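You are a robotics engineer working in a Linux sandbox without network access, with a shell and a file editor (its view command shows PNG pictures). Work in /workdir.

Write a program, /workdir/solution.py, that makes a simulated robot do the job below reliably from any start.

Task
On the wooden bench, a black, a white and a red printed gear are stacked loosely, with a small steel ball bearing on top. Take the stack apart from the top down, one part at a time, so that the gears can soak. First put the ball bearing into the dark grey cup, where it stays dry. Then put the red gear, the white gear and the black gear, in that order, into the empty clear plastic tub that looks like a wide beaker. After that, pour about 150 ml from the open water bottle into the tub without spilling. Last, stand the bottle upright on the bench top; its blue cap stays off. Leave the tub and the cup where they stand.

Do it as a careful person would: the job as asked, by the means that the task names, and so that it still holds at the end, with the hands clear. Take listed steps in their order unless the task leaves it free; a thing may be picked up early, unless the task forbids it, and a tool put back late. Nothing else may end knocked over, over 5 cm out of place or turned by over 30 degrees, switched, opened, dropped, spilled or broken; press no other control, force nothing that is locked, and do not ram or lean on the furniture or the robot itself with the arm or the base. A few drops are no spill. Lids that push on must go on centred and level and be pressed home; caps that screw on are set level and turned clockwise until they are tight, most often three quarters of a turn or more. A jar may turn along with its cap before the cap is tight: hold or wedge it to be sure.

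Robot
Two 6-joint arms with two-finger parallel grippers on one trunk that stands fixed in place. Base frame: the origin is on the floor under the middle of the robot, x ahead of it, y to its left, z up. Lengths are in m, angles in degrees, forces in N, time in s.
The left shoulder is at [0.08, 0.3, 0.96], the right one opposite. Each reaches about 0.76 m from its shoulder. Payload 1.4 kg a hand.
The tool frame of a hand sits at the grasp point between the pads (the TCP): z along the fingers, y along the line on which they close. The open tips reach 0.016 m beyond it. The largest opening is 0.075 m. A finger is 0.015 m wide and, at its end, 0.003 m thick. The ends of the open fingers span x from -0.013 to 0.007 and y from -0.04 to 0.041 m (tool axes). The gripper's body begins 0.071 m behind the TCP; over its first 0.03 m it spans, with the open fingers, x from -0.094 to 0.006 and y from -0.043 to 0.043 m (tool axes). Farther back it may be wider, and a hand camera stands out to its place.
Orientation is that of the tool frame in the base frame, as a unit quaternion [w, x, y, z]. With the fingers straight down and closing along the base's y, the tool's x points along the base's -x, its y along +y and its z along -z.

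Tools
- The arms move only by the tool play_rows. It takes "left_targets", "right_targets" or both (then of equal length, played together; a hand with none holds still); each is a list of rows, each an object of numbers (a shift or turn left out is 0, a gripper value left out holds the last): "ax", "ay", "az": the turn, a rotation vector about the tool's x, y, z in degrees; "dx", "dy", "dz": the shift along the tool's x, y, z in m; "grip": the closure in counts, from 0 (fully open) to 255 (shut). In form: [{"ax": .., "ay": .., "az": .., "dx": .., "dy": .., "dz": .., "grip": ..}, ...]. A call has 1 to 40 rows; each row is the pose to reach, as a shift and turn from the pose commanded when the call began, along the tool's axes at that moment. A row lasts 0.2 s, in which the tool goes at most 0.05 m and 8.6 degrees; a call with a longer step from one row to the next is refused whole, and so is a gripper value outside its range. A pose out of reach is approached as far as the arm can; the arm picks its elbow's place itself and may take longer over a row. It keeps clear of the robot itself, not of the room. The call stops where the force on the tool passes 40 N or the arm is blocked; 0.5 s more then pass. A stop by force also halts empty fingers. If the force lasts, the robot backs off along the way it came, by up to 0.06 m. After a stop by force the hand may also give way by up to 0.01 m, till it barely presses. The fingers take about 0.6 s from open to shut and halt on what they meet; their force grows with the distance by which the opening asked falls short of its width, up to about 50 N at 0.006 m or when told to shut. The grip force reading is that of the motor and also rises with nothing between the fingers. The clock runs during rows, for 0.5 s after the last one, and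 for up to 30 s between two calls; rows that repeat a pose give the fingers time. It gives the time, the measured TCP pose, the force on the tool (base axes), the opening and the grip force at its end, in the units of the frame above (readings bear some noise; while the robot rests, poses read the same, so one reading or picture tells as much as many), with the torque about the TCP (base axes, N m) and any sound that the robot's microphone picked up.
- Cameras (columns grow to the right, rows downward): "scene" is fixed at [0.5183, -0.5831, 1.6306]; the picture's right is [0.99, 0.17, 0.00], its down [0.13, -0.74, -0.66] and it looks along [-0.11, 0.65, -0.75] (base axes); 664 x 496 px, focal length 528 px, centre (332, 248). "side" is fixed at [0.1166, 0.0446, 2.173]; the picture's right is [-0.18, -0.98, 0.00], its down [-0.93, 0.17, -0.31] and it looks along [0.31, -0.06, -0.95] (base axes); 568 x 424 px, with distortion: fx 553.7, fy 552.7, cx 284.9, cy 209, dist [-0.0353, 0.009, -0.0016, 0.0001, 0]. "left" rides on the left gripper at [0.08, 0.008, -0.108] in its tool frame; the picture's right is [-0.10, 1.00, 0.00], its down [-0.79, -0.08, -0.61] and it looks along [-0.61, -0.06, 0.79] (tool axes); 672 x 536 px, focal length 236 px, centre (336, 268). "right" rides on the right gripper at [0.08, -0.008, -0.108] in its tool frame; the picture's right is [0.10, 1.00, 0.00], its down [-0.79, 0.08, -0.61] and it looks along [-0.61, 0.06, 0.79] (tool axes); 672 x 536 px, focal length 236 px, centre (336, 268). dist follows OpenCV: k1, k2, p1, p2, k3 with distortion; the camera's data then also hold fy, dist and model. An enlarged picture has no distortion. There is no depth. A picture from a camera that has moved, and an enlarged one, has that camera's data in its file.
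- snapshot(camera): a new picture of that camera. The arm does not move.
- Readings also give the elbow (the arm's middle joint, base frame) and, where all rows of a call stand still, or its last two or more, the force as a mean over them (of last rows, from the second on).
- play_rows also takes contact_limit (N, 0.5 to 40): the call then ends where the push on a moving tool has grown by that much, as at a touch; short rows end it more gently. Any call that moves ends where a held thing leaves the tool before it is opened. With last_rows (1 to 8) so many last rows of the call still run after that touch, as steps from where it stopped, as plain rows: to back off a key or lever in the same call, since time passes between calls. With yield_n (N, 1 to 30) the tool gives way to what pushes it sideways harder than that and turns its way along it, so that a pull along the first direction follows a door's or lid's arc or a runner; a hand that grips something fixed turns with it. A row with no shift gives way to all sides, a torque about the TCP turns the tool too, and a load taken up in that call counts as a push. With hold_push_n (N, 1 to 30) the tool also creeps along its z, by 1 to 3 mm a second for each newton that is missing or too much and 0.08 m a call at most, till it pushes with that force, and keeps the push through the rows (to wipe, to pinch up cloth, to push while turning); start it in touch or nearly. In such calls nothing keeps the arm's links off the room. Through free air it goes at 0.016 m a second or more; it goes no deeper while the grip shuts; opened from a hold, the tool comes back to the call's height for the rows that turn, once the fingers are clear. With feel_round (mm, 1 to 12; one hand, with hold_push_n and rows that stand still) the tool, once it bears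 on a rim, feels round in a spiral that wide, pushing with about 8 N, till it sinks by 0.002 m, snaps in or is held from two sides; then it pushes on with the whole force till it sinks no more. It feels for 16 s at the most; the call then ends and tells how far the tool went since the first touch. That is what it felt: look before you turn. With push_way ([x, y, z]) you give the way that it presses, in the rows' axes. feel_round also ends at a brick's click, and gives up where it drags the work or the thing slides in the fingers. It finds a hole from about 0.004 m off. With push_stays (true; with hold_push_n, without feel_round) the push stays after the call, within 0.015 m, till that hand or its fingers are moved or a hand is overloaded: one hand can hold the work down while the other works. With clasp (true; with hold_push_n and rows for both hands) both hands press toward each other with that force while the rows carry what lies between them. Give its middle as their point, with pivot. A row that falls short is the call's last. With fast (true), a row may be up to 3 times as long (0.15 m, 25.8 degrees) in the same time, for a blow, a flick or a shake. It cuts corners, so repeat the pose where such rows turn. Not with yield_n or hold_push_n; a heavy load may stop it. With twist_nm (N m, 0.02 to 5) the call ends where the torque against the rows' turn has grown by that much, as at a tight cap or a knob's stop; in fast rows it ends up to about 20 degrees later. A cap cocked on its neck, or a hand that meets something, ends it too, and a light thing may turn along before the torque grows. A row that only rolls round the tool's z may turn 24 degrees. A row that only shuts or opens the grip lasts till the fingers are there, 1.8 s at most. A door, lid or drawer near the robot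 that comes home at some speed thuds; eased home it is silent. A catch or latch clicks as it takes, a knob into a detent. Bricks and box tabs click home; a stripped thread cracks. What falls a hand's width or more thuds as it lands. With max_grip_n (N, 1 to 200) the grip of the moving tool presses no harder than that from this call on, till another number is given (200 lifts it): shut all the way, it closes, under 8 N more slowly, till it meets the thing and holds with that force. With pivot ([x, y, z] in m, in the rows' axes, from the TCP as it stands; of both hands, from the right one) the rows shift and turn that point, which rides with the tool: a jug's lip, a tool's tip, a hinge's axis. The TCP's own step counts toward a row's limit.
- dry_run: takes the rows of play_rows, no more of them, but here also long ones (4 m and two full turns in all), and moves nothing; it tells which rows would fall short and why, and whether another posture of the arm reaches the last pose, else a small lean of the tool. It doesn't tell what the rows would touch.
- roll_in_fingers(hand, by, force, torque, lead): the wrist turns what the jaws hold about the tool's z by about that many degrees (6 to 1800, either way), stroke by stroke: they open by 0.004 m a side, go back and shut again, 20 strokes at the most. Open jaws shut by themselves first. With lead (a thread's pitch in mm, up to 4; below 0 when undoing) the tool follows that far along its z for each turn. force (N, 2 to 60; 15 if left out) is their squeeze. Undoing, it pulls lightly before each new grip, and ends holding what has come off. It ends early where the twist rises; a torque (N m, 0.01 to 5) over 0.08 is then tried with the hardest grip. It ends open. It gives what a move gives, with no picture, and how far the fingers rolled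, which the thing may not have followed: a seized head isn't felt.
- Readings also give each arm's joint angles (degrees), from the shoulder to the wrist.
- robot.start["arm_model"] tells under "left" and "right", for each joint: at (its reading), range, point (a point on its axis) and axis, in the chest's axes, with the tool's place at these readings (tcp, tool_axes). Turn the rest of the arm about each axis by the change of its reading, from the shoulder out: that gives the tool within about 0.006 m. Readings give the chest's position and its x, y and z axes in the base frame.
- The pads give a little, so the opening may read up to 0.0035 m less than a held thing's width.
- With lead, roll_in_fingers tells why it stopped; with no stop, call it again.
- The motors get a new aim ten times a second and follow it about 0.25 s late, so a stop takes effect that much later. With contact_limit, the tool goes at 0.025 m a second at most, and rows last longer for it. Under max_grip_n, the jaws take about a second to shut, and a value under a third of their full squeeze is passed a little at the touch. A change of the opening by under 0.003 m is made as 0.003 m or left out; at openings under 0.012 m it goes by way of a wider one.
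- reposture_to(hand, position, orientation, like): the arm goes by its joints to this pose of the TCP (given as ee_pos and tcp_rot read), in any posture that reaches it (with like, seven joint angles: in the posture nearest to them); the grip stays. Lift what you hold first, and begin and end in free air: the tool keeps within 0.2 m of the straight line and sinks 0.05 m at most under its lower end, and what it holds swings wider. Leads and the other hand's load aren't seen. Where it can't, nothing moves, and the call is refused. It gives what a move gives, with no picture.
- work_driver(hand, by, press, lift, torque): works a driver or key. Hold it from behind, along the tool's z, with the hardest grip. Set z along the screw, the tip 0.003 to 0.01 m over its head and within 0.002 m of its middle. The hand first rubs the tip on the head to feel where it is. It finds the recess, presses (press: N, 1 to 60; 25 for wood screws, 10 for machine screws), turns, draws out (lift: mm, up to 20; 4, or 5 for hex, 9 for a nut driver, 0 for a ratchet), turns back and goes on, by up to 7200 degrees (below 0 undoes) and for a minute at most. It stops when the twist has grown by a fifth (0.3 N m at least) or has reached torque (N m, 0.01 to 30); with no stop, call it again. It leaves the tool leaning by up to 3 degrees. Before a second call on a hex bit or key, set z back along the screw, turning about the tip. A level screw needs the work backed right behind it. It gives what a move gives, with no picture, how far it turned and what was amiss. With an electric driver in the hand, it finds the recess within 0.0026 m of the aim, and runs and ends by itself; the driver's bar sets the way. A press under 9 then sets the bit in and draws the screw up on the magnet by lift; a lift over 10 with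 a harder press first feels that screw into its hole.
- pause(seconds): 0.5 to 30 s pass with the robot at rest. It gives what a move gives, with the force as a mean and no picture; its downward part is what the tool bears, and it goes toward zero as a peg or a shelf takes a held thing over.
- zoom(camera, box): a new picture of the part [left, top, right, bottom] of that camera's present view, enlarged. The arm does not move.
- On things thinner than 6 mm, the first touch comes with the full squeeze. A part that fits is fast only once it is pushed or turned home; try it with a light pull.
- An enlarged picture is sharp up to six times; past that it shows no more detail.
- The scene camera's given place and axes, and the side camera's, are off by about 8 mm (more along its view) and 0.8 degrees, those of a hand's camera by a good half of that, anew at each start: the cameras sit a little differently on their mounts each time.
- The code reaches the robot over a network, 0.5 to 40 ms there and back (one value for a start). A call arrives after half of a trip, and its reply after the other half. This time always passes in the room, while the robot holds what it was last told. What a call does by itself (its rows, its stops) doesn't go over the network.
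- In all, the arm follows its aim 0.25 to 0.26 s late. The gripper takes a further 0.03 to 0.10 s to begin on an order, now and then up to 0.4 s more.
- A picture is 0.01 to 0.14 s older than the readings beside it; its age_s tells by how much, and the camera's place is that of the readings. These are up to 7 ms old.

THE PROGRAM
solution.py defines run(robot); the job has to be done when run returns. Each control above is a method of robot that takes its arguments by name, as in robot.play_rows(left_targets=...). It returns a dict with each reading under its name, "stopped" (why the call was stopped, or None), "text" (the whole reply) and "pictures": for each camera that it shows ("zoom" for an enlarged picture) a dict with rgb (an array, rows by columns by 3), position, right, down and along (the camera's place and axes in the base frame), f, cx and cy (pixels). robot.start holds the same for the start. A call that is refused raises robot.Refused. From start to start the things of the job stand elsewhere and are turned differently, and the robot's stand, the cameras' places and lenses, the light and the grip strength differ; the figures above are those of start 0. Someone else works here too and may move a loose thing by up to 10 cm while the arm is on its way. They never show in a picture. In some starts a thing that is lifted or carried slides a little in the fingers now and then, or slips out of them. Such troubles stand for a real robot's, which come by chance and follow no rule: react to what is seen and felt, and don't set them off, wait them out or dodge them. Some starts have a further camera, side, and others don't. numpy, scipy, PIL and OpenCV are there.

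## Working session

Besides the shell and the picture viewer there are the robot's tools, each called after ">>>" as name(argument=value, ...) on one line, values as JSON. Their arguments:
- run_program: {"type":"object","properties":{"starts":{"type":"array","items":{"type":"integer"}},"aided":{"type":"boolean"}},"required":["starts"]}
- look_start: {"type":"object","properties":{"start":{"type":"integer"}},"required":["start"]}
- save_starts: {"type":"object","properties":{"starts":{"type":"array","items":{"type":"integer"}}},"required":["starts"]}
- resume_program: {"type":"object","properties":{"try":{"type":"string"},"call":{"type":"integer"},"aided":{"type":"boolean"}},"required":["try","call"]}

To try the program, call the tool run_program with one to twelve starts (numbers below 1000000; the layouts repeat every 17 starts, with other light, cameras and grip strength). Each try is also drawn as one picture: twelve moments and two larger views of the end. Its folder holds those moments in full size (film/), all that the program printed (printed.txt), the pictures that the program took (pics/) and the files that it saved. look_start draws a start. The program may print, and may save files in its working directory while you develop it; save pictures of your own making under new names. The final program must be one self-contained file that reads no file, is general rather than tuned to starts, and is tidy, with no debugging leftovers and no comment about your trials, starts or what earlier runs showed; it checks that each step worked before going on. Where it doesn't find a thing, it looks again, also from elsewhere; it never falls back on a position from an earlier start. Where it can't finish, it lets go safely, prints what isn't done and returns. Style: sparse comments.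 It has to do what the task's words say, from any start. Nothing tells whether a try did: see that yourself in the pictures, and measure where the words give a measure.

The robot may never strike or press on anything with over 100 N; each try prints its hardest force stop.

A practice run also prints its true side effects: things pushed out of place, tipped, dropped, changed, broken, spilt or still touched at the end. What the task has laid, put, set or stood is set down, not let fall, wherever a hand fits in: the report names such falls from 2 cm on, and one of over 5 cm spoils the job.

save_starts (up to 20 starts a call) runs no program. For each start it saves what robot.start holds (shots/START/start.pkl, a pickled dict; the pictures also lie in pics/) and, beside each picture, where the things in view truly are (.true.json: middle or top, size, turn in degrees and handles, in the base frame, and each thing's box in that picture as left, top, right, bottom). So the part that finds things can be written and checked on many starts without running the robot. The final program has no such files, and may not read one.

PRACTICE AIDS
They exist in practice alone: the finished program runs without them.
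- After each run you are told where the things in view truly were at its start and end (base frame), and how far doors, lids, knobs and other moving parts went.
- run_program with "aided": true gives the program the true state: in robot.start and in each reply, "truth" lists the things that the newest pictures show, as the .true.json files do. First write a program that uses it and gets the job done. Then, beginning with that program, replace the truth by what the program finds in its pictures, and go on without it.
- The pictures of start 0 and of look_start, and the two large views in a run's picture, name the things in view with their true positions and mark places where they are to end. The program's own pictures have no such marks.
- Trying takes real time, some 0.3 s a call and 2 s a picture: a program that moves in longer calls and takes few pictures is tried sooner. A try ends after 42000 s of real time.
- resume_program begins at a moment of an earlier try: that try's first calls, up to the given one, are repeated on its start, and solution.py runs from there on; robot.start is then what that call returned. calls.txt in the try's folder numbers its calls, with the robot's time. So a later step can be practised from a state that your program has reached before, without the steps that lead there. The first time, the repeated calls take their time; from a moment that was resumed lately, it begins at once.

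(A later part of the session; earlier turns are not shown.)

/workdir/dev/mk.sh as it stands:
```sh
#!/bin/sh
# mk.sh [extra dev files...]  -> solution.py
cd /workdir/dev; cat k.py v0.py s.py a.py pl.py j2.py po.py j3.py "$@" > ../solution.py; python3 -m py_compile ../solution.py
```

```bash
cd /workdir/dev; cat j3.py
```

```text
# ---------------------------------------------------------------- the job

ASIDE, TILT = choices(np.arange(-80, 81, 5), np.arange(20, 56, 2.5))
AHEAD = {"cup": (-0.001, 0.006, 0.011, 0.014), "tub": (0.013, 0.013, 0.013, 0.013)}
BEST_TILT = {"cup": 25, "tub": 38}


def slant_cost(part, dip):
    """The price of letting go with the part's far edge dipped by so many degrees."""
    if part == "bearing":
        return 0.0002 * np.abs(dip)
    return 0.0004 * np.abs(dip) + 0.003 * np.abs(dip - np.clip(dip, 0, 11 if part == "white" else 0))


class Job(Bench):

    def rest(self, vessel):
        """How high a vessel is filled with parts."""
        return 0.004 + sum(SIZES[name][0][1] for name, into in self.done.items() if into == vessel)

    def release_spots(self, part, vessel, R, middle):
        """The TCP's places from the vessel's foot for letting go of a part whose middle is held so, and the part's falls.

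        The fingers get deepest with the part at the far wall, which also steadies the pile.
        """
        (radius, height), rest = SIZES[part][0], self.rest(vessel)
        wall = inner_radius(vessel, rest) - radius
        ahead = np.interp(norm(R[:, :2, 2]), [0.34, 0.5, 0.64, 0.77], AHEAD[vessel])[:, None] * unit(R[..., 2] * [1, 1, 0])
        goal = self.pile.get(vessel, ahead)
        if vessel in self.pile and norm(goal) > wall - 0.007:
            goal = unit(goal) * wall
        spots = goal + (rest + height / 2) * UP - (R @ middle[..., None])[..., 0]
        fall = deepest(vessel, place(spots * [1, 1, 0], R, finger_points(2 * radius + 0.003))) - spots[:, 2]
        return spots + np.maximum(fall - 0.005, -0.008)[:, None] * UP, fall

    def rate_releases(self, arm, part, vessel, R, middle):
        spots, fall = self.release_spots(part, vessel, R, middle)
        stops = self.at[vessel] + arm.offset + np.stack([spots, spots * [1, 1, 0] + 0.135 * UP], 1)
        R = R[:, None] @ turn(1, [0, -9])
        score = self.rate_poses(arm, stops, R, opening=2 * SIZES[part][0][0] + 0.004, within=(vessel,), skip=(part,))
        return score - np.maximum(fall, -0.007) - 5 * np.maximum(fall - 0.04, 0)

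    def plan_release(self, arm, part, vessel, middle, gripped):
        """The tool axes, as they will be read, that keep the part as flat as it lay when the axes read gripped."""
        tilt = np.degrees(np.arccos(-gripped[2, 2]))
        straight = bearing_of(self.at[vessel] - shoulder(arm.side))
        tilts = np.where(np.abs(TILT - tilt) <= 1.25, tilt, TILT)
        R = turn(2, straight + ASIDE - bearing_of(gripped[:, 2])) @ gripped @ turn(1, tilt - tilts)
        score = self.rate_releases(arm, part, vessel, arm.lean @ R, middle) - slant_cost(part, tilt - tilts)
        i = np.argmax(score - 0.00004 * np.abs(ASIDE))
        if score[i] < -0.5:
            raise Trouble(f"the {arm.side} hand doesn't reach the {vessel}")
        return R[i]

    def plan_grasp(self, arm, part, vessel):
        """The tool axes for a grasp after which the part can be laid flat into the vessel."""
        R = facing(bearing_of(self.at[vessel] - shoulder(arm.side)) + ASIDE, TILT - 2.5)
        middle = ((SIZES[part][0][1] / 2 * UP - over(np.zeros(3), part, R, 0))[:, None] @ R)[:, 0]
        later = (self.rate_releases(arm, part, vessel, R, middle) - slant_cost(part, TILT[:, None] - TILT)).max(1)
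        foot = self.at[part] + arm.offset
        pile = [name for name in PARTS if name in self.at and norm((self.at[name] - self.at[part])[:2]) < 0.03]
        R = facing(bearing_of(foot - shoulder(arm.side)) + ASIDE, TILT)
        stops = np.stack([over(foot, part, R, up) for up in (0, 0.035, 0.065)], 1)
        score = later + self.rate_poses(arm, stops, R[:, None], opening=GAPE[part], within=pile)
        i = self.best(score - 0.0003 * np.abs(TILT - BEST_TILT[vessel]) - 0.00004 * np.abs(ASIDE))
        return score[i], arm, R[i]

    def close_on(self, arm, name, force, balls):
        """Grips a thing that is covered by these balls."""
        p, R = arm.pose()
        arm.grip(0, max_grip_n=force)
        self.check_hold(arm, name)
        arm.home, arm.load = (name, p, R), np.c_[(balls[:, :3] - p) @ R, balls[:, 3]]

    def check_hold(self, arm, name):
        if not -0.008 < arm.width() - 2 * SIZES[name][0][0] < 0.002:
            raise Slipped(f"the fingers don't hold the {name}")

    def take(self, arm, part, R):
        """Grips a part and lifts it. Gives its middle in the tool's axes, and these axes as they were read."""
        radius, height = SIZES[part][0]
        arm.grip(GAPE[part])
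        self.travel(arm, over(self.at[part] + arm.offset, part, R, 0.065), R)
        for up, reach in ((0.035, 0.05), (0.014, 0.012), (0, 0.008), (0, 0.006)):
            try:
                if up > 0 or part != "bearing" or R[2, 2] < -0.85:
                    foot = self.sight(arm, part, reach, depth=max(0.012, 0.7 * reach), lean=3.0 if reach > 0.02 else 2.0,
                                      trust=(0.6, 0.6) if part == "bearing" else (0.5, 0))
            except Lost:
                if up > 0:
                    raise
            arm.way_out = GAPE[part], over(foot, part, R, 0.065), R
            miss = arm.settle(over(foot, part, R, up), R, 0.001 if up < 0.02 else 0.003, tries=10 if reach < 0.007 else 3)
        if miss > 0.0035:
            raise Trouble(f"the {arm.side} hand doesn't come to rest at the {part}")
        self.close_on(arm, part, 20, np.r_[foot + height / 2 * UP, radius + 0.003][None])
        _, p, gripped = arm.home
        arm.slide(p + 0.025 * UP, gripped, 0.5)
        arm.slide(arm.way_out[1], gripped, 0.5)
        self.check_hold(arm, part)
        arm.way_out = None
        return (foot + height / 2 * UP - p) @ gripped, arm.lean.T @ gripped

    def see_held(self, arm, part, middle, gripped):
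        """The held part's middle as the hand's camera sees it now."""
        (p, R), half = arm.pose(), SIZES[part][0][1] / 2
        view, axes = arm.look(p + R @ middle, 0.045), arm.read()[1] @ gripped.T
        foot, axes, fit = locate(view, SHAPES[part], p + R @ middle - half * axes[:, 2], axes, 0.006, 0.002, 2.0)
        return (foot + half * axes[:, 2] - p) @ R if fit > 0.3 else middle

    def see_pile(self, arm, vessel, foot):
        """Looks for the topmost gear in a vessel. Gives how far it lies from where it was thought to, if it is seen."""
        inside = [name for name in PARTS[:3] if self.done.get(name) == vessel]
        if not inside:
            return None
        guess = foot + (self.rest(vessel) - SIZES[inside[0]][0][1]) * UP
        view = arm.look(guess + 0.01 * UP, 0.055)
        fit, found = on_level(view, SHAPES[inside[0]], guess, 0.018, 0.004, 2.0)
        if fit < 0.22:
            return None
        off, ahead = (found - foot - self.pile[vessel]) * [1, 1, 0], unit((found - view.eye) * [1, 1, 0])
        if abs(off @ ahead) < 0.001 + 0.004 * len(inside):
            off -= (off @ ahead) * ahead
        self.pile[vessel] = self.pile[vessel] + off
        return norm(off)

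    def stop_over(self, arm, part, vessel, axes, middle, foot, height):
        """The pose at this height over a vessel from which a part goes down clear of the rim."""
        R = arm.lean @ axes
        spot = self.release_spots(part, vessel, R[None], middle)[0][0]
        inward, leaned = np.interp(height - spot[2], [0.01, 0.025], [0.75, 0.5]), R @ turn(1, -np.arange(13))
        p = foot + (inward * (spot + R @ middle) - leaned @ middle) * [1, 1, 0] + height * UP
        i = np.argmax(np.minimum(arm.joints(p, leaned)[1], 8))
        return p[i], leaned[i]

    def come_over(self, arm, part, vessel, middle, gripped):
        """Carries a part to just above its vessel, which is sought anew if it isn't there."""
        for k in range(5):
            axes = self.plan_release(arm, part, vessel, middle, gripped)
            self.travel(arm, *self.stop_over(arm, part, vessel, axes, middle, self.at[vessel] + arm.offset, 0.135), 0.7)
            try:
                foot = self.sight(arm, vessel, 0.04, lean=3.0)
                arm.settle(*self.stop_over(arm, part, vessel, axes, middle, foot, 0.12), 0.0015)
                foot = self.sight(arm, vessel, 0.012, least=0.17 - 0.03 * k)
                if (self.see_pile(arm, vessel, foot) or 0) < 0.008:
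                    return foot, axes
            except Moved:
                continue
            except Lost:
                arm.offset = arm.offset * UP
                self.find(vessel, arms=[arm])
        raise Trouble(f"the {arm.side} hand doesn't get over the {vessel}")

    def put(self, arm, part, vessel, middle, gripped):
        """Lays a part into a vessel and draws the hand out. Gives the vessel's foot."""
        foot, axes = self.come_over(arm, part, vessel, middle, gripped)
        middle, R = self.see_held(arm, part, middle, gripped), arm.lean @ axes
        spot = self.release_spots(part, vessel, R[None], middle)[0][0]
        arm.way_out = 2 * SIZES[part][0][0] + 0.002, *self.stop_over(arm, part, vessel, axes, middle, foot, 0.135)
        arm.settle(*self.stop_over(arm, part, vessel, axes, middle, foot, spot[2] + 0.026), 0.0015, tries=1)
        arm.settle(*self.stop_over(arm, part, vessel, axes, middle, foot, spot[2] + 0.011), 0.001, 0.3, tries=7)
        arm.slide(foot + spot, R, 0.15, gain=0)
        self.check_hold(arm, part)
        self.let_go(arm, 2 * SIZES[part][0][0])
        self.pile[vessel] = (spot + R @ middle) * [1, 1, 0]
        self.draw_back(arm)
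        return foot

    def let_go(self, arm, width):
        """Opens the fingers inside a vessel, higher up where its rim is in their way, and leaves them free of it."""
        for _ in range(6):
            reached = arm.grip(width + 0.005)
            if reached > width + 0.004:
                arm.home, arm.load = None, arm.load[:0]
                arm.grip(reached - 0.0032)
                return
            arm.grip(0, max_grip_n=200)
            p, R = arm.pose()
            arm.slide(p - 0.004 * R[:, 2], R, 0.3, gain=0)
        raise Trouble("the fingers have no room to open")

    def move_part(self, part, vessel):
        """Moves a part into a vessel and makes sure that it is there."""
        if part in self.done:
            return
        self.survey()
        score, arm, R = max((self.plan_grasp(arm, part, vessel) for arm in self.arms), key=lambda plan: plan[0])
        if score < -0.5:
            raise Trouble(f"no arm can take the {part} to the {vessel}")
        held = self.take(arm, part, R)
        home, searchers = self.at.pop(part), []
        try:
            foot = self.put(arm, part, vessel, *held)
            self.done[part] = vessel
            sure = part == "bearing" or self.see_pile(arm, vessel, foot) is not None
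        except Trouble as trouble:
            p, R = arm.pose()
            off = norm((p + R @ held[0] - self.at[vessel] - arm.offset)[:2])
            if off > 0.08 or (arm.home and arm.grip(0) > 0.01):
                self.at[part] = home
                raise
            print(trouble)
            self.done[part], sure = vessel, part == "bearing" and off < 0.02
            searchers = [arm, self.other(arm)] if off > 0.025 else []
            self.pile.setdefault(vessel, np.zeros(3))
        self.recover()
        if not sure and self.astray(part, vessel, searchers):
            del self.done[part]
            raise Trouble(f"the {part} isn't in the {vessel}")

    def plan_bottle(self, arm):
        foot = self.at["bottle"] + arm.offset
        straight = bearing_of(foot - shoulder(arm.side))
        heading, tilt = choices(straight + np.arange(-70, 71, 5), [62, 65, 68, 71, 74])
        R = facing(heading, tilt)
        stops = np.stack([beside(foot, R, back) for back in (0.09, 0.045, 0)] + [beside(foot + 0.11 * UP, R, 0)], 1)
        score = self.rate_poses(arm, stops, R[:, None], opening=OPEN, skip=("bottle",))
        score -= 0.0005 * np.abs(tilt - 68) + 0.00005 * np.abs(heading - straight)
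        i = self.best(score)
        R = facing(0, tilt[i])
        return score[i] + self.plan_pour(arm, (beside(0, R, 0), R))[0], arm, facing(heading[i], tilt[i])

    def take_bottle(self, arm, R):
        """Grips the bottle and lifts it. Gives the tool's pose in the bottle's axes."""
        arm.grip(OPEN)
        self.travel(arm, beside(self.at["bottle"] + arm.offset, R, 0.09) + 0.02 * UP, R)
        for back, reach, trust in ((0.07, 0.04, 0.7), (0.05, 0.012, 0.5), (0.03, 0.01, 0), (0, 0.008, 0)):
            foot = self.sight(arm, "bottle", reach, lean=3.0 if reach > 0.02 else 1.5, trust=(trust, trust), least=0.14)
            arm.way_out = OPEN, beside(foot, R, 0.09), R
            arm.settle(beside(foot, R, back), R, 0.0015 if back < 0.06 else 0.004)
        self.close_on(arm, "bottle", 40, BOTTLE_BALLS + np.r_[foot, 0])
        _, p, R = arm.home
        for up in (0.04, 0.04, 0.11):
            arm.slide(p + up * UP, R, 0.4)
            self.check_hold(arm, "bottle")
        arm.way_out = None
        axes = turn(2, -bearing_of(R[:, 2]))
        return axes @ (p - foot), axes @ R

    def set_down(self, arm):
        """Sets what the hand holds down where it came from, and lets go."""
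        name, p, R = arm.home
        if name == "bottle":  # one that slid down is caught by its shoulder or neck
            p = p + np.interp(arm.width(), [0.028, 0.056, 0.057], [0.085, 0.045, 0]) * UP
        here = arm.pose()[0]
        top = max(here[2], p[2] + 0.11)
        for stop in (np.r_[here[:2], top], np.r_[p[:2], top])[2 * (norm((here - p)[:2]) < 0.02):]:
            arm.slide(stop, R if stop[0] == p[0] else None, 0.5)
        arm.home, arm.load = None, arm.load[:0]
        if name == "bottle":
            arm.way_out = OPEN, p + beside(0, R, 0.09) - beside(0, R, 0), R
            arm.settle(p + 0.015 * UP, R, 0.003, tries=2)
            for depth in (0.012, 0.02, 0.028):
                arm.slide(p - depth * UP, R, 0.3)
                if arm.pose()[0][2] > p[2] - depth + 0.006:
                    break
        else:
            arm.way_out = GAPE[name], p + 0.065 * UP, R
            for up, within in ((0.015, 0.003), (0, 0.001)):
                arm.settle(p + up * UP, R, within, tries=2)

    def gap(self):
        """The bearing at which there is most room between the gears and the tub's wall."""
        return bearing_of(-self.pile["tub"])

    def plan_pour(self, arm, hold):
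        """The bearing of the pour and the hand's turn about the bottle."""
        s = 1 if arm.side == "right" else -1
        way, spin = choices(s * np.arange(30, 151, 10), s * np.arange(-60, 21, 5))
        tub = self.at["tub"] + arm.offset
        p, R = pour_path(tub, self.gap(), way, spin, hold, [0, 20, 40, 55, 70, 80, 90, 102])
        bottle = place(p, R, (np.r_[BOTTLE_BALLS[:, :3], [1.1 * NECK]] - hold[0]) @ hold[1])
        room = gap_to_posts(bottle[..., :-1, :], BOTTLE_BALLS[:, 3], self.posts(arm, ("bottle", "tub"))).min(-1)
        margin = arm.joints(p, R)[1].min(-1)
        score = self.rate_poses(arm, p, R, opening=0.063, skip=("bottle", "tub")) + 3 * np.minimum(room - 0.02, 0)
        score += 0.001 * np.minimum(margin, 12) - (bottle[:, -2, -1, 2] - tub[2] - 0.1)
        score -= 0.0001 * np.abs(way - 90 * s) + 0.0002 * np.abs(spin)
        i = np.argmax(score)
        return score[i], way[i], spin[i]

    def water(self):
        """Takes the bottle, pours what is still wanted and stands the bottle down again."""
        if self.poured > ENOUGH:
            return
        self.survey()
        score, arm, R = max(map(self.plan_bottle, self.arms), key=lambda plan: plan[0])
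        if score < -0.5:
            raise Trouble("no arm can take the bottle")
        hold = self.take_bottle(arm, R)
        home, watcher = self.at.pop("bottle"), self.other(arm)
        try:
            pour = self.line_up(arm, watcher, hold)
            try:
                pour.aim()
                pour.fill()
            finally:
                self.poured = pour.poured
                pour.tip_to(0, 0.5)
        finally:
            self.at["bottle"] = home
        self.recover()

    def line_up(self, arm, watcher, hold):
        """Carries the bottle to the tub and brings the other hand's camera to watch."""
        for _ in range(4):
            score, *plan = self.plan_pour(arm, hold)
            if score < -0.5:
                break
            pour = Pour(arm, watcher, self.at["tub"] + arm.offset, self.gap(), *plan, hold, self.poured)
            arm.slide(*(pose[0] for pose in pour.poses([0])), 0.5)
            self.watch(watcher, self.at["tub"] + 0.04 * UP, 42, pour.way + 180, pour.rate_views)
            pour.seen = watcher.measure(SHAPES["tub"], self.at["tub"] + watcher.offset, 0.045, 0.025, 3.5, (1, 1), 0.12)
            if pour.seen is not None:
                self.see_pile(watcher, "tub", pour.seen)
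                pour.gap = self.gap()
                return pour
            self.park(watcher)
            self.find("tub", arms=[watcher])
            self.park(watcher)
        raise Trouble("the bottle can't be lined up with the tub")

    def check_bottle(self):
        self.recover()
        self.find("bottle")

    def prepare(self):
        for arm in self.arms:
            self.rise(arm)
            self.park(arm)
            arm.find_fingers()

    def recover(self):
        """Sets down what is still held and parks both hands."""
        for arm in sorted(self.arms, key=lambda arm: bool(arm.home)):
            if arm.home and arm.grip(0) > 0.01:
                self.set_down(arm)
            arm.home, arm.load = None, arm.load[:0]
            self.park(arm)

    def attempt(self, step, *arguments):
        """Runs a step; after trouble the hands let go safely and it begins anew."""
        for self.setbacks in range(7):
            try:
                if self.setbacks:
                    self.recover()
                if self.setbacks < 6:
                    step(*arguments)
                    return True
            except (Trouble, self.robot.Refused) as trouble:
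                print(trouble)
        return False


def run(robot):
    job = Job(robot)
    steps = [("get the hands ready", job.prepare),
             ("put the bearing into the cup", job.move_part, "bearing", "cup"),
             *((f"put the {gear} gear into the tub", job.move_part, gear, "tub") for gear in ("red", "white", "black")),
             ("pour the water", job.water), ("stand the bottle upright", job.check_bottle)]
    for i, (_, *step) in enumerate(steps):
        if not job.attempt(*step):
            print("Not done: " + "; ".join(words for words, *_ in steps[i:]))
            return
    print(f"Done, with about {job.poured:.0f} ml poured.")
```

```bash
cd /workdir/dev; for f in hook.py meas.py nopour.py hard.py drop.py t50.py t21.py t56.py t5.py; do echo "#### $f"; cat $f; done
```

```text
#### hook.py


# ---- dev hook
import pickle, traceback, sys, time
np.set_printoptions(precision=1, suppress=True, linewidth=200)
NAMES={'bearing':'ball bearing','red':'red printed gear','white':'white printed gear','black':'black printed gear','cup':'grey bead cup','tub':'clear soak tub','bottle':'distilled water bottle','cap':'lid'}
LOG=[];MOVES=[];TRUE={};TAG=[''];LAST=[None];NOTE=[];STATE={}
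def slim(r): return {k:v for k,v in r.items() if k not in('pictures','truth')}
def true_foot(n):
    t=TRUE[NAMES[n]]; return np.r_[t['centre'][:2],t['foot_top_z'][0]]
def where():
    f=sys._getframe(2); out=[]; name=''
    while f:
        if f.f_code.co_name in('find','survey','take','come_over','put','take_bottle','set_down','line_up','aim','fill','park','find_fingers','recover','hunt','see_pile','see_held','dev_release','astray','dev_false','dev_spill','dev_level','gauge'): out.append(f.f_code.co_name)
        name=name or (f.f_code.co_name not in('run','_run') and (f.f_locals.get('name') or f.f_locals.get('part'))) or ''
        f=f.f_back
    return (out[0] if out else '')+' '+(name if isinstance(name,str) else '')
def flush():
    v=LAST[0]; LAST[0]=None
    if v is not None: e=LOG[-1]; e['pic']=dict(e['pic'],position=v.eye,right=v.axes[0],down=v.axes[1],along=v.axes[2])
class Spy:
    def __init__(s,r):
        s.r=r; s.start=r.start; s.Refused=r.Refused; s.last=r.start; s.note(r.start)
    def note(s,r):
        for t in r.get('truth') or []: TRUE[t['name']]=t
    def __getattr__(s,name):
        f=getattr(s.r,name)
        def call(**kw):
            r=f(**kw); s.note(r)
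            if name in('zoom','snapshot'):
                pic=r['pictures']['zoom' if name=='zoom' else kw['camera']]
                flush(); pic=dict(pic); w=where(); pic['rgb']=cv2.imencode('.png',pic['rgb'])[1] if w.startswith(('fill','gauge')) else cv2.imencode('.jpg',pic['rgb'],[cv2.IMWRITE_JPEG_QUALITY,98,cv2.IMWRITE_JPEG_SAMPLING_FACTOR,cv2.IMWRITE_JPEG_SAMPLING_FACTOR_444])[1]
                LOG.append(dict(tag=w,wall=time.time(),cam=kw['camera'],pic=pic,T=dict(TRUE),read=slim(s.last),clock=r.get('clock'),call=len(MOVES)+len(LOG)))
            else:
                s.last=r; MOVES.append((name,kw,slim(r),where()))
            return r
        return call
_zoom_on=zoom_on
def zoom_on(*a):
    v=_zoom_on(*a); LOG[-1]['view']=(v.eye,v.axes); LAST[0]=v; return v
_locate=locate
def locate(view,shape,foot,*a,**k):
    r=_locate(view,shape,foot,*a,**k); n=[k for k,v in SHAPES.items() if v is shape][0]
    LOG[-1].setdefault('fits',[]).append((n,foot,*r)); return r
_look=Pour.look
def look(self):
    r=_look(self); STATE.setdefault('fill',[]).append((len(LOG)-1,self.tip,self.poured,r.fit)); STATE['pour']=dict(seen=self.seen,gap=self.gap,way=self.way); return r
Pour.look=look
_gauge=Pour.gauge
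def gauge(self,dry):
    r=_gauge(self,dry); print('gauge: dry fit %.2f top %.1f est %.0f read %.0f'%(dry.fit,self.tip+10,self.poured,r)); return r
Pour.gauge=gauge
_print=print
def print(*a,**k): _print('[%d/%d]'%(len(LOG),len(MOVES)),*a,**k)
_run=run
def run(robot):
    t0=time.process_time()
    try: _run(Spy(robot))
    except Exception: print(traceback.format_exc()[-1500:])
    finally:
        flush()
        pickle.dump((LOG,MOVES,STATE),open('log.pkl','wb')); print('cpu %.0f clock %.0f'%(time.process_time()-t0,MOVES[-1][2]['clock']))
#### meas.py


# ---- dev measures
_water,_check=Job.water,Job.check_bottle
def dev_spill(self):
    if not hasattr(self,'spill_at'): self.spill_at=self.at['tub'].copy()
    self.scene.look(self.spill_at+.02*UP,.14)
def dev_level(self):
    arm=self.arms[1]; b=self.at['bottle']
    self.watch(arm,b+.1*UP,60,bearing_of(b-shoulder('right')))
    arm.measure(SHAPES['bottle'],b+arm.offset,.04,.03,3.5,(1,1),.1); self.park(arm)
def water(self):
    dev_spill(self); _water(self)
def check(self):
    _check(self); dev_spill(self)
    try: dev_level(self)
    except Trouble as t: print('dev',t)
Job.water,Job.check_bottle=water,check
#### nopour.py

def fill(self):
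    self.tip_to(68, 0.5, 0.25); print('dry fit %.2f'%self.look().fit)
Pour.fill=fill
#### hard.py

_close=Job.close_on
def close_on(self,arm,name,force,balls):
    _close(self,arm,name,200 if name=='bottle' else force,balls)
    if name=='bottle': print('bottle grip',arm.reply[arm.side+'_grasp_force'],arm.width())
Job.close_on=close_on
#### drop.py

# ---- staged troubles
import os
PLAN=[None]
_init=Job.__init__
def init(self,robot):
    _init(self,robot); STATE['job']=None; PLAN.append(self)
    rng=np.random.default_rng(int(robot.start['pictures']['scene']['rgb'].astype(np.int64).sum()))
    PLAN[0]=[PARTS[rng.integers(4)],('take','take2','come_over','come_over','put')[rng.integers(5)],rng.uniform(.3,.9)]
    print('stage',PLAN[0])
Job.__init__=init
_play=Arm.play
def play(self,rows,**o):
    if PLAN[0] and self.home and self.home[0]==PLAN[0][0] and 'dx' in rows[0]:
        f=sys._getframe(); names=[]
        while f: names.append(f.f_code.co_name); f=f.f_back
        phase=[n for n in names if n in('take','come_over','put')][:1]
        if phase==['take'] and PLAN[0][1]=='take2': PLAN[0][1]='take'
        elif phase==[PLAN[0][1]]:
            k=max(1,int(len(rows)*PLAN[0][2])); _play(self,rows[:k],**o); PLAN[0]=None
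            _play(self,[{'grip':max(0,int(255*(1-(self.width()+.006)/OPEN)))}]); _play(self,[{'grip':255}]); print('dropped at',self.pose()[0]*1000)
            return 'the held thing left the tool'
    return _play(self,rows,**o)
Arm.play=play
#### t50.py
# t50.py run -> per start: dry picture, two in flow, gauge picture with the read level drawn
import sys
exec(open('/workdir/solution.py').read().split('# ---- dev hook')[0]); exec(open('/workdir/dev/dbg.py').read())
ims=[]
for d in sorted(glob.glob('/workdir/runs/%03d_start*'%int(sys.argv[1]))):
    s=d.split('start')[1]
    if sys.argv[2:] and s not in sys.argv[2:]: continue
    L,M,S=load(sys.argv[1]+':'+s); F=S.get('fill')
    if not F: continue
    print(s,' '.join('%.1f:%.0f'%(f[1],f[2]) for f in F))
    flow=[k for k,f in enumerate(F) if f[2]>0]
    for k in (0,flow[2],flow[-5],len(F)-1):
        e=L[F[k][0]]; im=np.clip(255*(e['pic']['rgb'][...,::-1]/255.)**.8,0,255).astype(np.uint8).copy()
        if k==len(F)-1:
            v=View(e['pic']); seen=S['pour']['seen']; R=turn(2,bearing_of(v.eye-seen))
            for z,c in((.0386,(0,0,255)),(.0432,(0,255,0)),(.0486,(255,0,0))):
                for u,w in v.pixel(place(seen,R,ring(np.interp(z,[.003,.075],INSIDE['tub']),z,0,360,18)[0])): cv2.circle(im,(int(u),int(w)),2,c,-1)
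        if e['pic']['down'][2]>0: im=im[::-1,::-1].copy()
        im=im[:,90:-90].copy(); cv2.putText(im,'%s %.1f %.0f'%(s,F[k][1],F[k][2]),(3,24),0,.8,(0,255,255),2); ims.append(im)
show(ims,8 if len(ims)>8 else 4,sc=.45 if len(ims)>8 else .85)
#### t21.py
import sys
exec(open('/workdir/solution.py').read().split('# ---- dev')[0]); exec(open('/workdir/dev/dbg.py').read())
exec(open('t8.py').read().split("if __name__")[0].split('\n',1)[1])
ims=[]
for run in sys.argv[1:]:
    L=load(run)[0]; idx=[i for i,e in enumerate(L) if e['tag']=='find bottle' and e['cam']=='scene']
    lev=[i for i,e in enumerate(L) if e['tag'].startswith('dev_level') and e.get('fits')]
    for i in (idx[0],(lev or idx)[-1]):
        n,g,f,A,s=L[i]['fits'][0]; im=unwrap(View(L[i]['pic']),f,A,lambda z:.0315+0*z,135,225,.02,.13,n=110); ims.append(im)
        cv2.putText(im,run,(30,430),0,.5,(0,0,255),2)
show(ims,14)
#### t56.py
# t56.py run -> bench round the tub after the pour (top) and its difference to before (below)
import sys
exec(open('fl.py').read()); ims=[];dif=[]
for d in sorted(glob.glob('/workdir/runs/%03d_start*'%int(sys.argv[1]))):
    s=d.split('start')[1]; L=load(sys.argv[1]+':'+s)[0]; P=[e['pic']['rgb'] for e in L if e['tag'].startswith('dev_spill')]
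    if len(P)<2 or not any(e['tag'].startswith('fill') for e in L): continue
    a,b=(np.log(smooth(p,1.5)+8) for p in (P[0],P[-1])); x=b-a; x-=np.median(x,(0,1))
    im=np.clip(128+500*x[...,::-1],0,255).astype(np.uint8); cv2.putText(im,s,(3,30),0,1,(0,255,255),2); ims.append(im)
show(ims,4,sc=.6)
#### t5.py
import sys
exec(open('/workdir/solution.py').read().split('# ---- dev hook')[0]); exec(open('/workdir/dev/dbg.py').read())
import lay
np.set_printoptions(precision=3,suppress=True,linewidth=200)
class Rb: pass
def ht(R): return '%4.0f/%2.0f'%(bearing_of(R[:,2]),np.degrees(np.arccos(-R[2,2])))
def setpose(a,p,R): a.read=lambda:(p,R)
for i in range(17):
    r=Rb(); r.start=pickle.load(open(f'/workdir/shots/{i}/start.pkl','rb')); J=Job(r); L=lay.layout(i)
    J.at={k:np.r_[v,BENCH] for k,v in L.items() if k in('cup','tub','bottle')}; J.stack=np.r_[L["stack"],BENCH]
    for a in J.arms:
        sg=1 if a.side=='left' else -1; setpose(a,np.array([0.28, 0.4 * sg, 1.0]), facing(10 * sg, 20))
    for n in PARTS: J.at[n]=np.r_[L['stack'],BENCH+LEVEL.get(n,0)]
    out='';t0=time.time()
    for part in PARTS[::-1]:
        v='cup' if part=='bearing' else 'tub'
        sc,arm,R=max((J.plan_grasp(a,part,v) for a in J.arms),key=lambda p:p[0])
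        mid=(SIZES[part][0][1]/2*UP-over(np.zeros(3),part,R,0))@R; J.at.pop(part)
        R2=J.plan_release(arm,part,v,mid,R); spot,fall=J.release_spots(part,v,R2[None],mid)
        J.done[part]=v; J.pile[v]=(spot[0]+R2@mid)*[1,1,0]
        out+='%s%s>%s f%.0f '%(arm.side[0],ht(R)[-2:],ht(R2)[-2:],fall[0]*1000)
    sc,a,R=max(map(J.plan_bottle,J.arms),key=lambda p:p[0]); foot=J.at['bottle']; p=beside(foot,R,0)
    out+='p%4.0f | %s%s sc%3.0f'%(bearing_of(J.pile['tub']),a.side[0],ht(R),sc*1000)
    ax=turn(2,-bearing_of(R[:,2])); hold=ax@(p-foot),ax@R; b=BOTTLE_BALLS+np.r_[foot,0]; a.load=np.c_[(b[:,:3]-p)@R,b[:,3]]; a.width=lambda:.061; del J.at['bottle']
    _,way,spin=J.plan_pour(a,hold); w=J.other(a); P=Pour(a,w,J.at['tub'],J.gap(),way,spin,hold,0); ps,Rs=P.poses(np.arange(0,101,10)); out+=" lip %s"%((place(ps,Rs,((1.1*NECK-hold[0])@hold[1])[None])[[8,9,10],0,2]-BENCH-.0135)*1000).round(); q,m=joints_for(a.side,ps,Rs)
    out+=' way %d/%d m%2.0f room %2.0f hand %2.0f'%(way,spin,m.min(),1000*J.room(a,q,skip=('tub',)).min(),1000*gap_to_posts(*arm_balls(a.side,q),J.posts(a)).min())
    setpose(a,ps[0],Rs[0])
    def tr(arm,p,R,pace=1):
        global out
        q,m=joints_for(arm.side,p,R); path=route(arm.side,arm.posture(),q,lambda q:J.room(arm,q),.025)
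        e=p+R@arm.eye-J.at['tub']-.04*UP; out+=' | d%3.0f el%2.0f %s m%2.0f r%3.0f clear %.0f p%d'%(1000*norm(e),np.degrees(np.arcsin(unit(e)[2])),ht(R),m,1000*J.room(arm,q),1000*(P.rate_views(p[None],R[None])[0]-.255),len(path or []))
    J.travel=tr; J.watch(w,J.at['tub']+.04*UP,42,way+180,P.rate_views)
    print('%2d'%i,out)
```

```bash
cd /workdir/dev; ./mk.sh meas.py hook.py; timeout 550 python3 t5.py; df -h /workdir | tail -1; du -sh /workdir/runs
```

```text
 0 l38>23 f31 r30>30 f12 r35>32 f-2 r38>38 f-5 p   8 | r -25/68 sc 62 lip [96. 89. 83.] way 80/-20 m17 room 36 hand 34 | d340 el30  -80/52 m19 r126 clear 16 p2
 1 l28>23 f31 l30>30 f12 l35>32 f-2 l38>38 f-5 p -42 | r  14/68 sc 63 lip [97. 89. 83.] way 90/-25 m13 room 36 hand 32 | d380 el38  -80/44 m 7 r162 clear 16 p2
 2 l32>23 f31 r35>35 f15 r40>37 f3 r40>40 f-2 p  12 | r  73/68 sc 62 lip [97. 89. 83.] way 90/-20 m17 room 36 hand 34 | d340 el34  -80/48 m25 r144 clear 16 p2
 3 l28>23 f31 l30>30 f12 l35>32 f-2 l38>38 f-5 p -39 | r  14/68 sc 63 lip [97. 89. 83.] way 90/-30 m18 room 36 hand 30 | d380 el42  -70/40 m 9 r137 clear 16 p2
 4 l40>25 f32 r43>43 f24 r48>38 f3 r45>45 f1 p  21 | r   7/68 sc 64 lip [97. 89. 83.] way 90/-25 m18 room 36 hand 32 | d380 el34  -70/48 m15 r164 clear 16 p2
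 5 r25>25 f32 r30>30 f12 r38>32 f-2 r38>38 f-5 p  22 | r  13/68 sc 65 lip [97. 89. 83.] way 90/-20 m17 room 36 hand 34 | d380 el42  -80/40 m 9 r144 clear 16 p2
 6 l28>23 f31 l38>38 f19 l38>35 f2 l38>38 f-5 p -39 | r  41/68 sc 63 lip [97. 89. 83.] way 90/-25 m16 room 36 hand 32 | d340 el34  -80/48 m14 r130 clear 16 p2
 7 l28>23 f31 r40>40 f22 r40>32 f-1 r38>38 f-5 p  17 | r -10/68 sc 64 lip [97. 89. 83.] way 90/-20 m17 room 36 hand 34 | d340 el34  -80/48 m21 r144 clear 16 p2
 8 l38>30 f34 r30>30 f12 r35>32 f-2 r38>38 f-5 p  16 | r  -1/68 sc 65 lip [97. 89. 83.] way 90/-20 m17 room 36 hand 34 | d380 el38  -70/44 m 9 r154 clear 16 p2
 9 l25>23 f31 r30>30 f12 r35>32 f-2 r38>38 f-5 p  23 | r   6/68 sc 65 lip [97. 89. 83.] way 90/-20 m13 room 36 hand 34 | d340 el34  -80/48 m11 r132 clear 16 p2
10 l32>23 f31 r35>35 f15 r35>32 f-2 r38>38 f-5 p  22 | r   1/68 sc 64 lip [97. 89. 83.] way 90/-25 m19 room 36 hand 32 | d380 el34  -70/48 m20 r152 clear 16 p2
11 l25>23 f31 r30>30 f12 r38>32 f-2 r38>38 f-5 p  13 | r  14/68 sc 65 lip [96. 89. 83.] way 80/-15 m14 room 36 hand 36 | d380 el38  -80/44 m12 r155 clear 16 p2
12 l38>23 f31 l38>38 f19 l38>35 f2 l38>38 f-5 p -41 | r   1/68 sc 65 lip [97. 89. 83.] way 90/-20 m13 room 36 hand 34 | d340 el34  -80/48 m20 r133 clear 16 p2
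13 l40>35 f36 l40>40 f22 l38>35 f2 l38>38 f-5 p -42 | r  11/68 sc 65 lip [97. 89. 83.] way 90/-20 m14 room 36 hand 34 | d340 el34  -80/48 m20 r143 clear 16 p2
14 l40>25 f32 r43>43 f24 r43>40 f5 r43>43 f-1 p  20 | r   4/68 sc 62 lip [97. 89. 83.] way 90/-35 m18 room 36 hand 28 | d420 el34  -60/48 m 8 r174 clear 16 p2
15 l32>25 f32 r35>35 f15 r35>32 f-2 r38>38 f-5 p  13 | r  -1/68 sc 65 lip [97. 89. 83.] way 90/-20 m13 room 36 hand 34 | d340 el30  -70/52 m14 r134 clear 16 p2
16 l43>25 f32 r43>43 f24 r43>32 f-1 r45>45 f1 p  19 | r   6/68 sc 66 lip [97. 89. 83.] way 90/-15 m14 room 36 hand 36 | d380 el38  -70/44 m12 r154 clear 16 p2
/dev/vda        252G  6.3G   75G   8% /
4.8G	/workdir/runs
```

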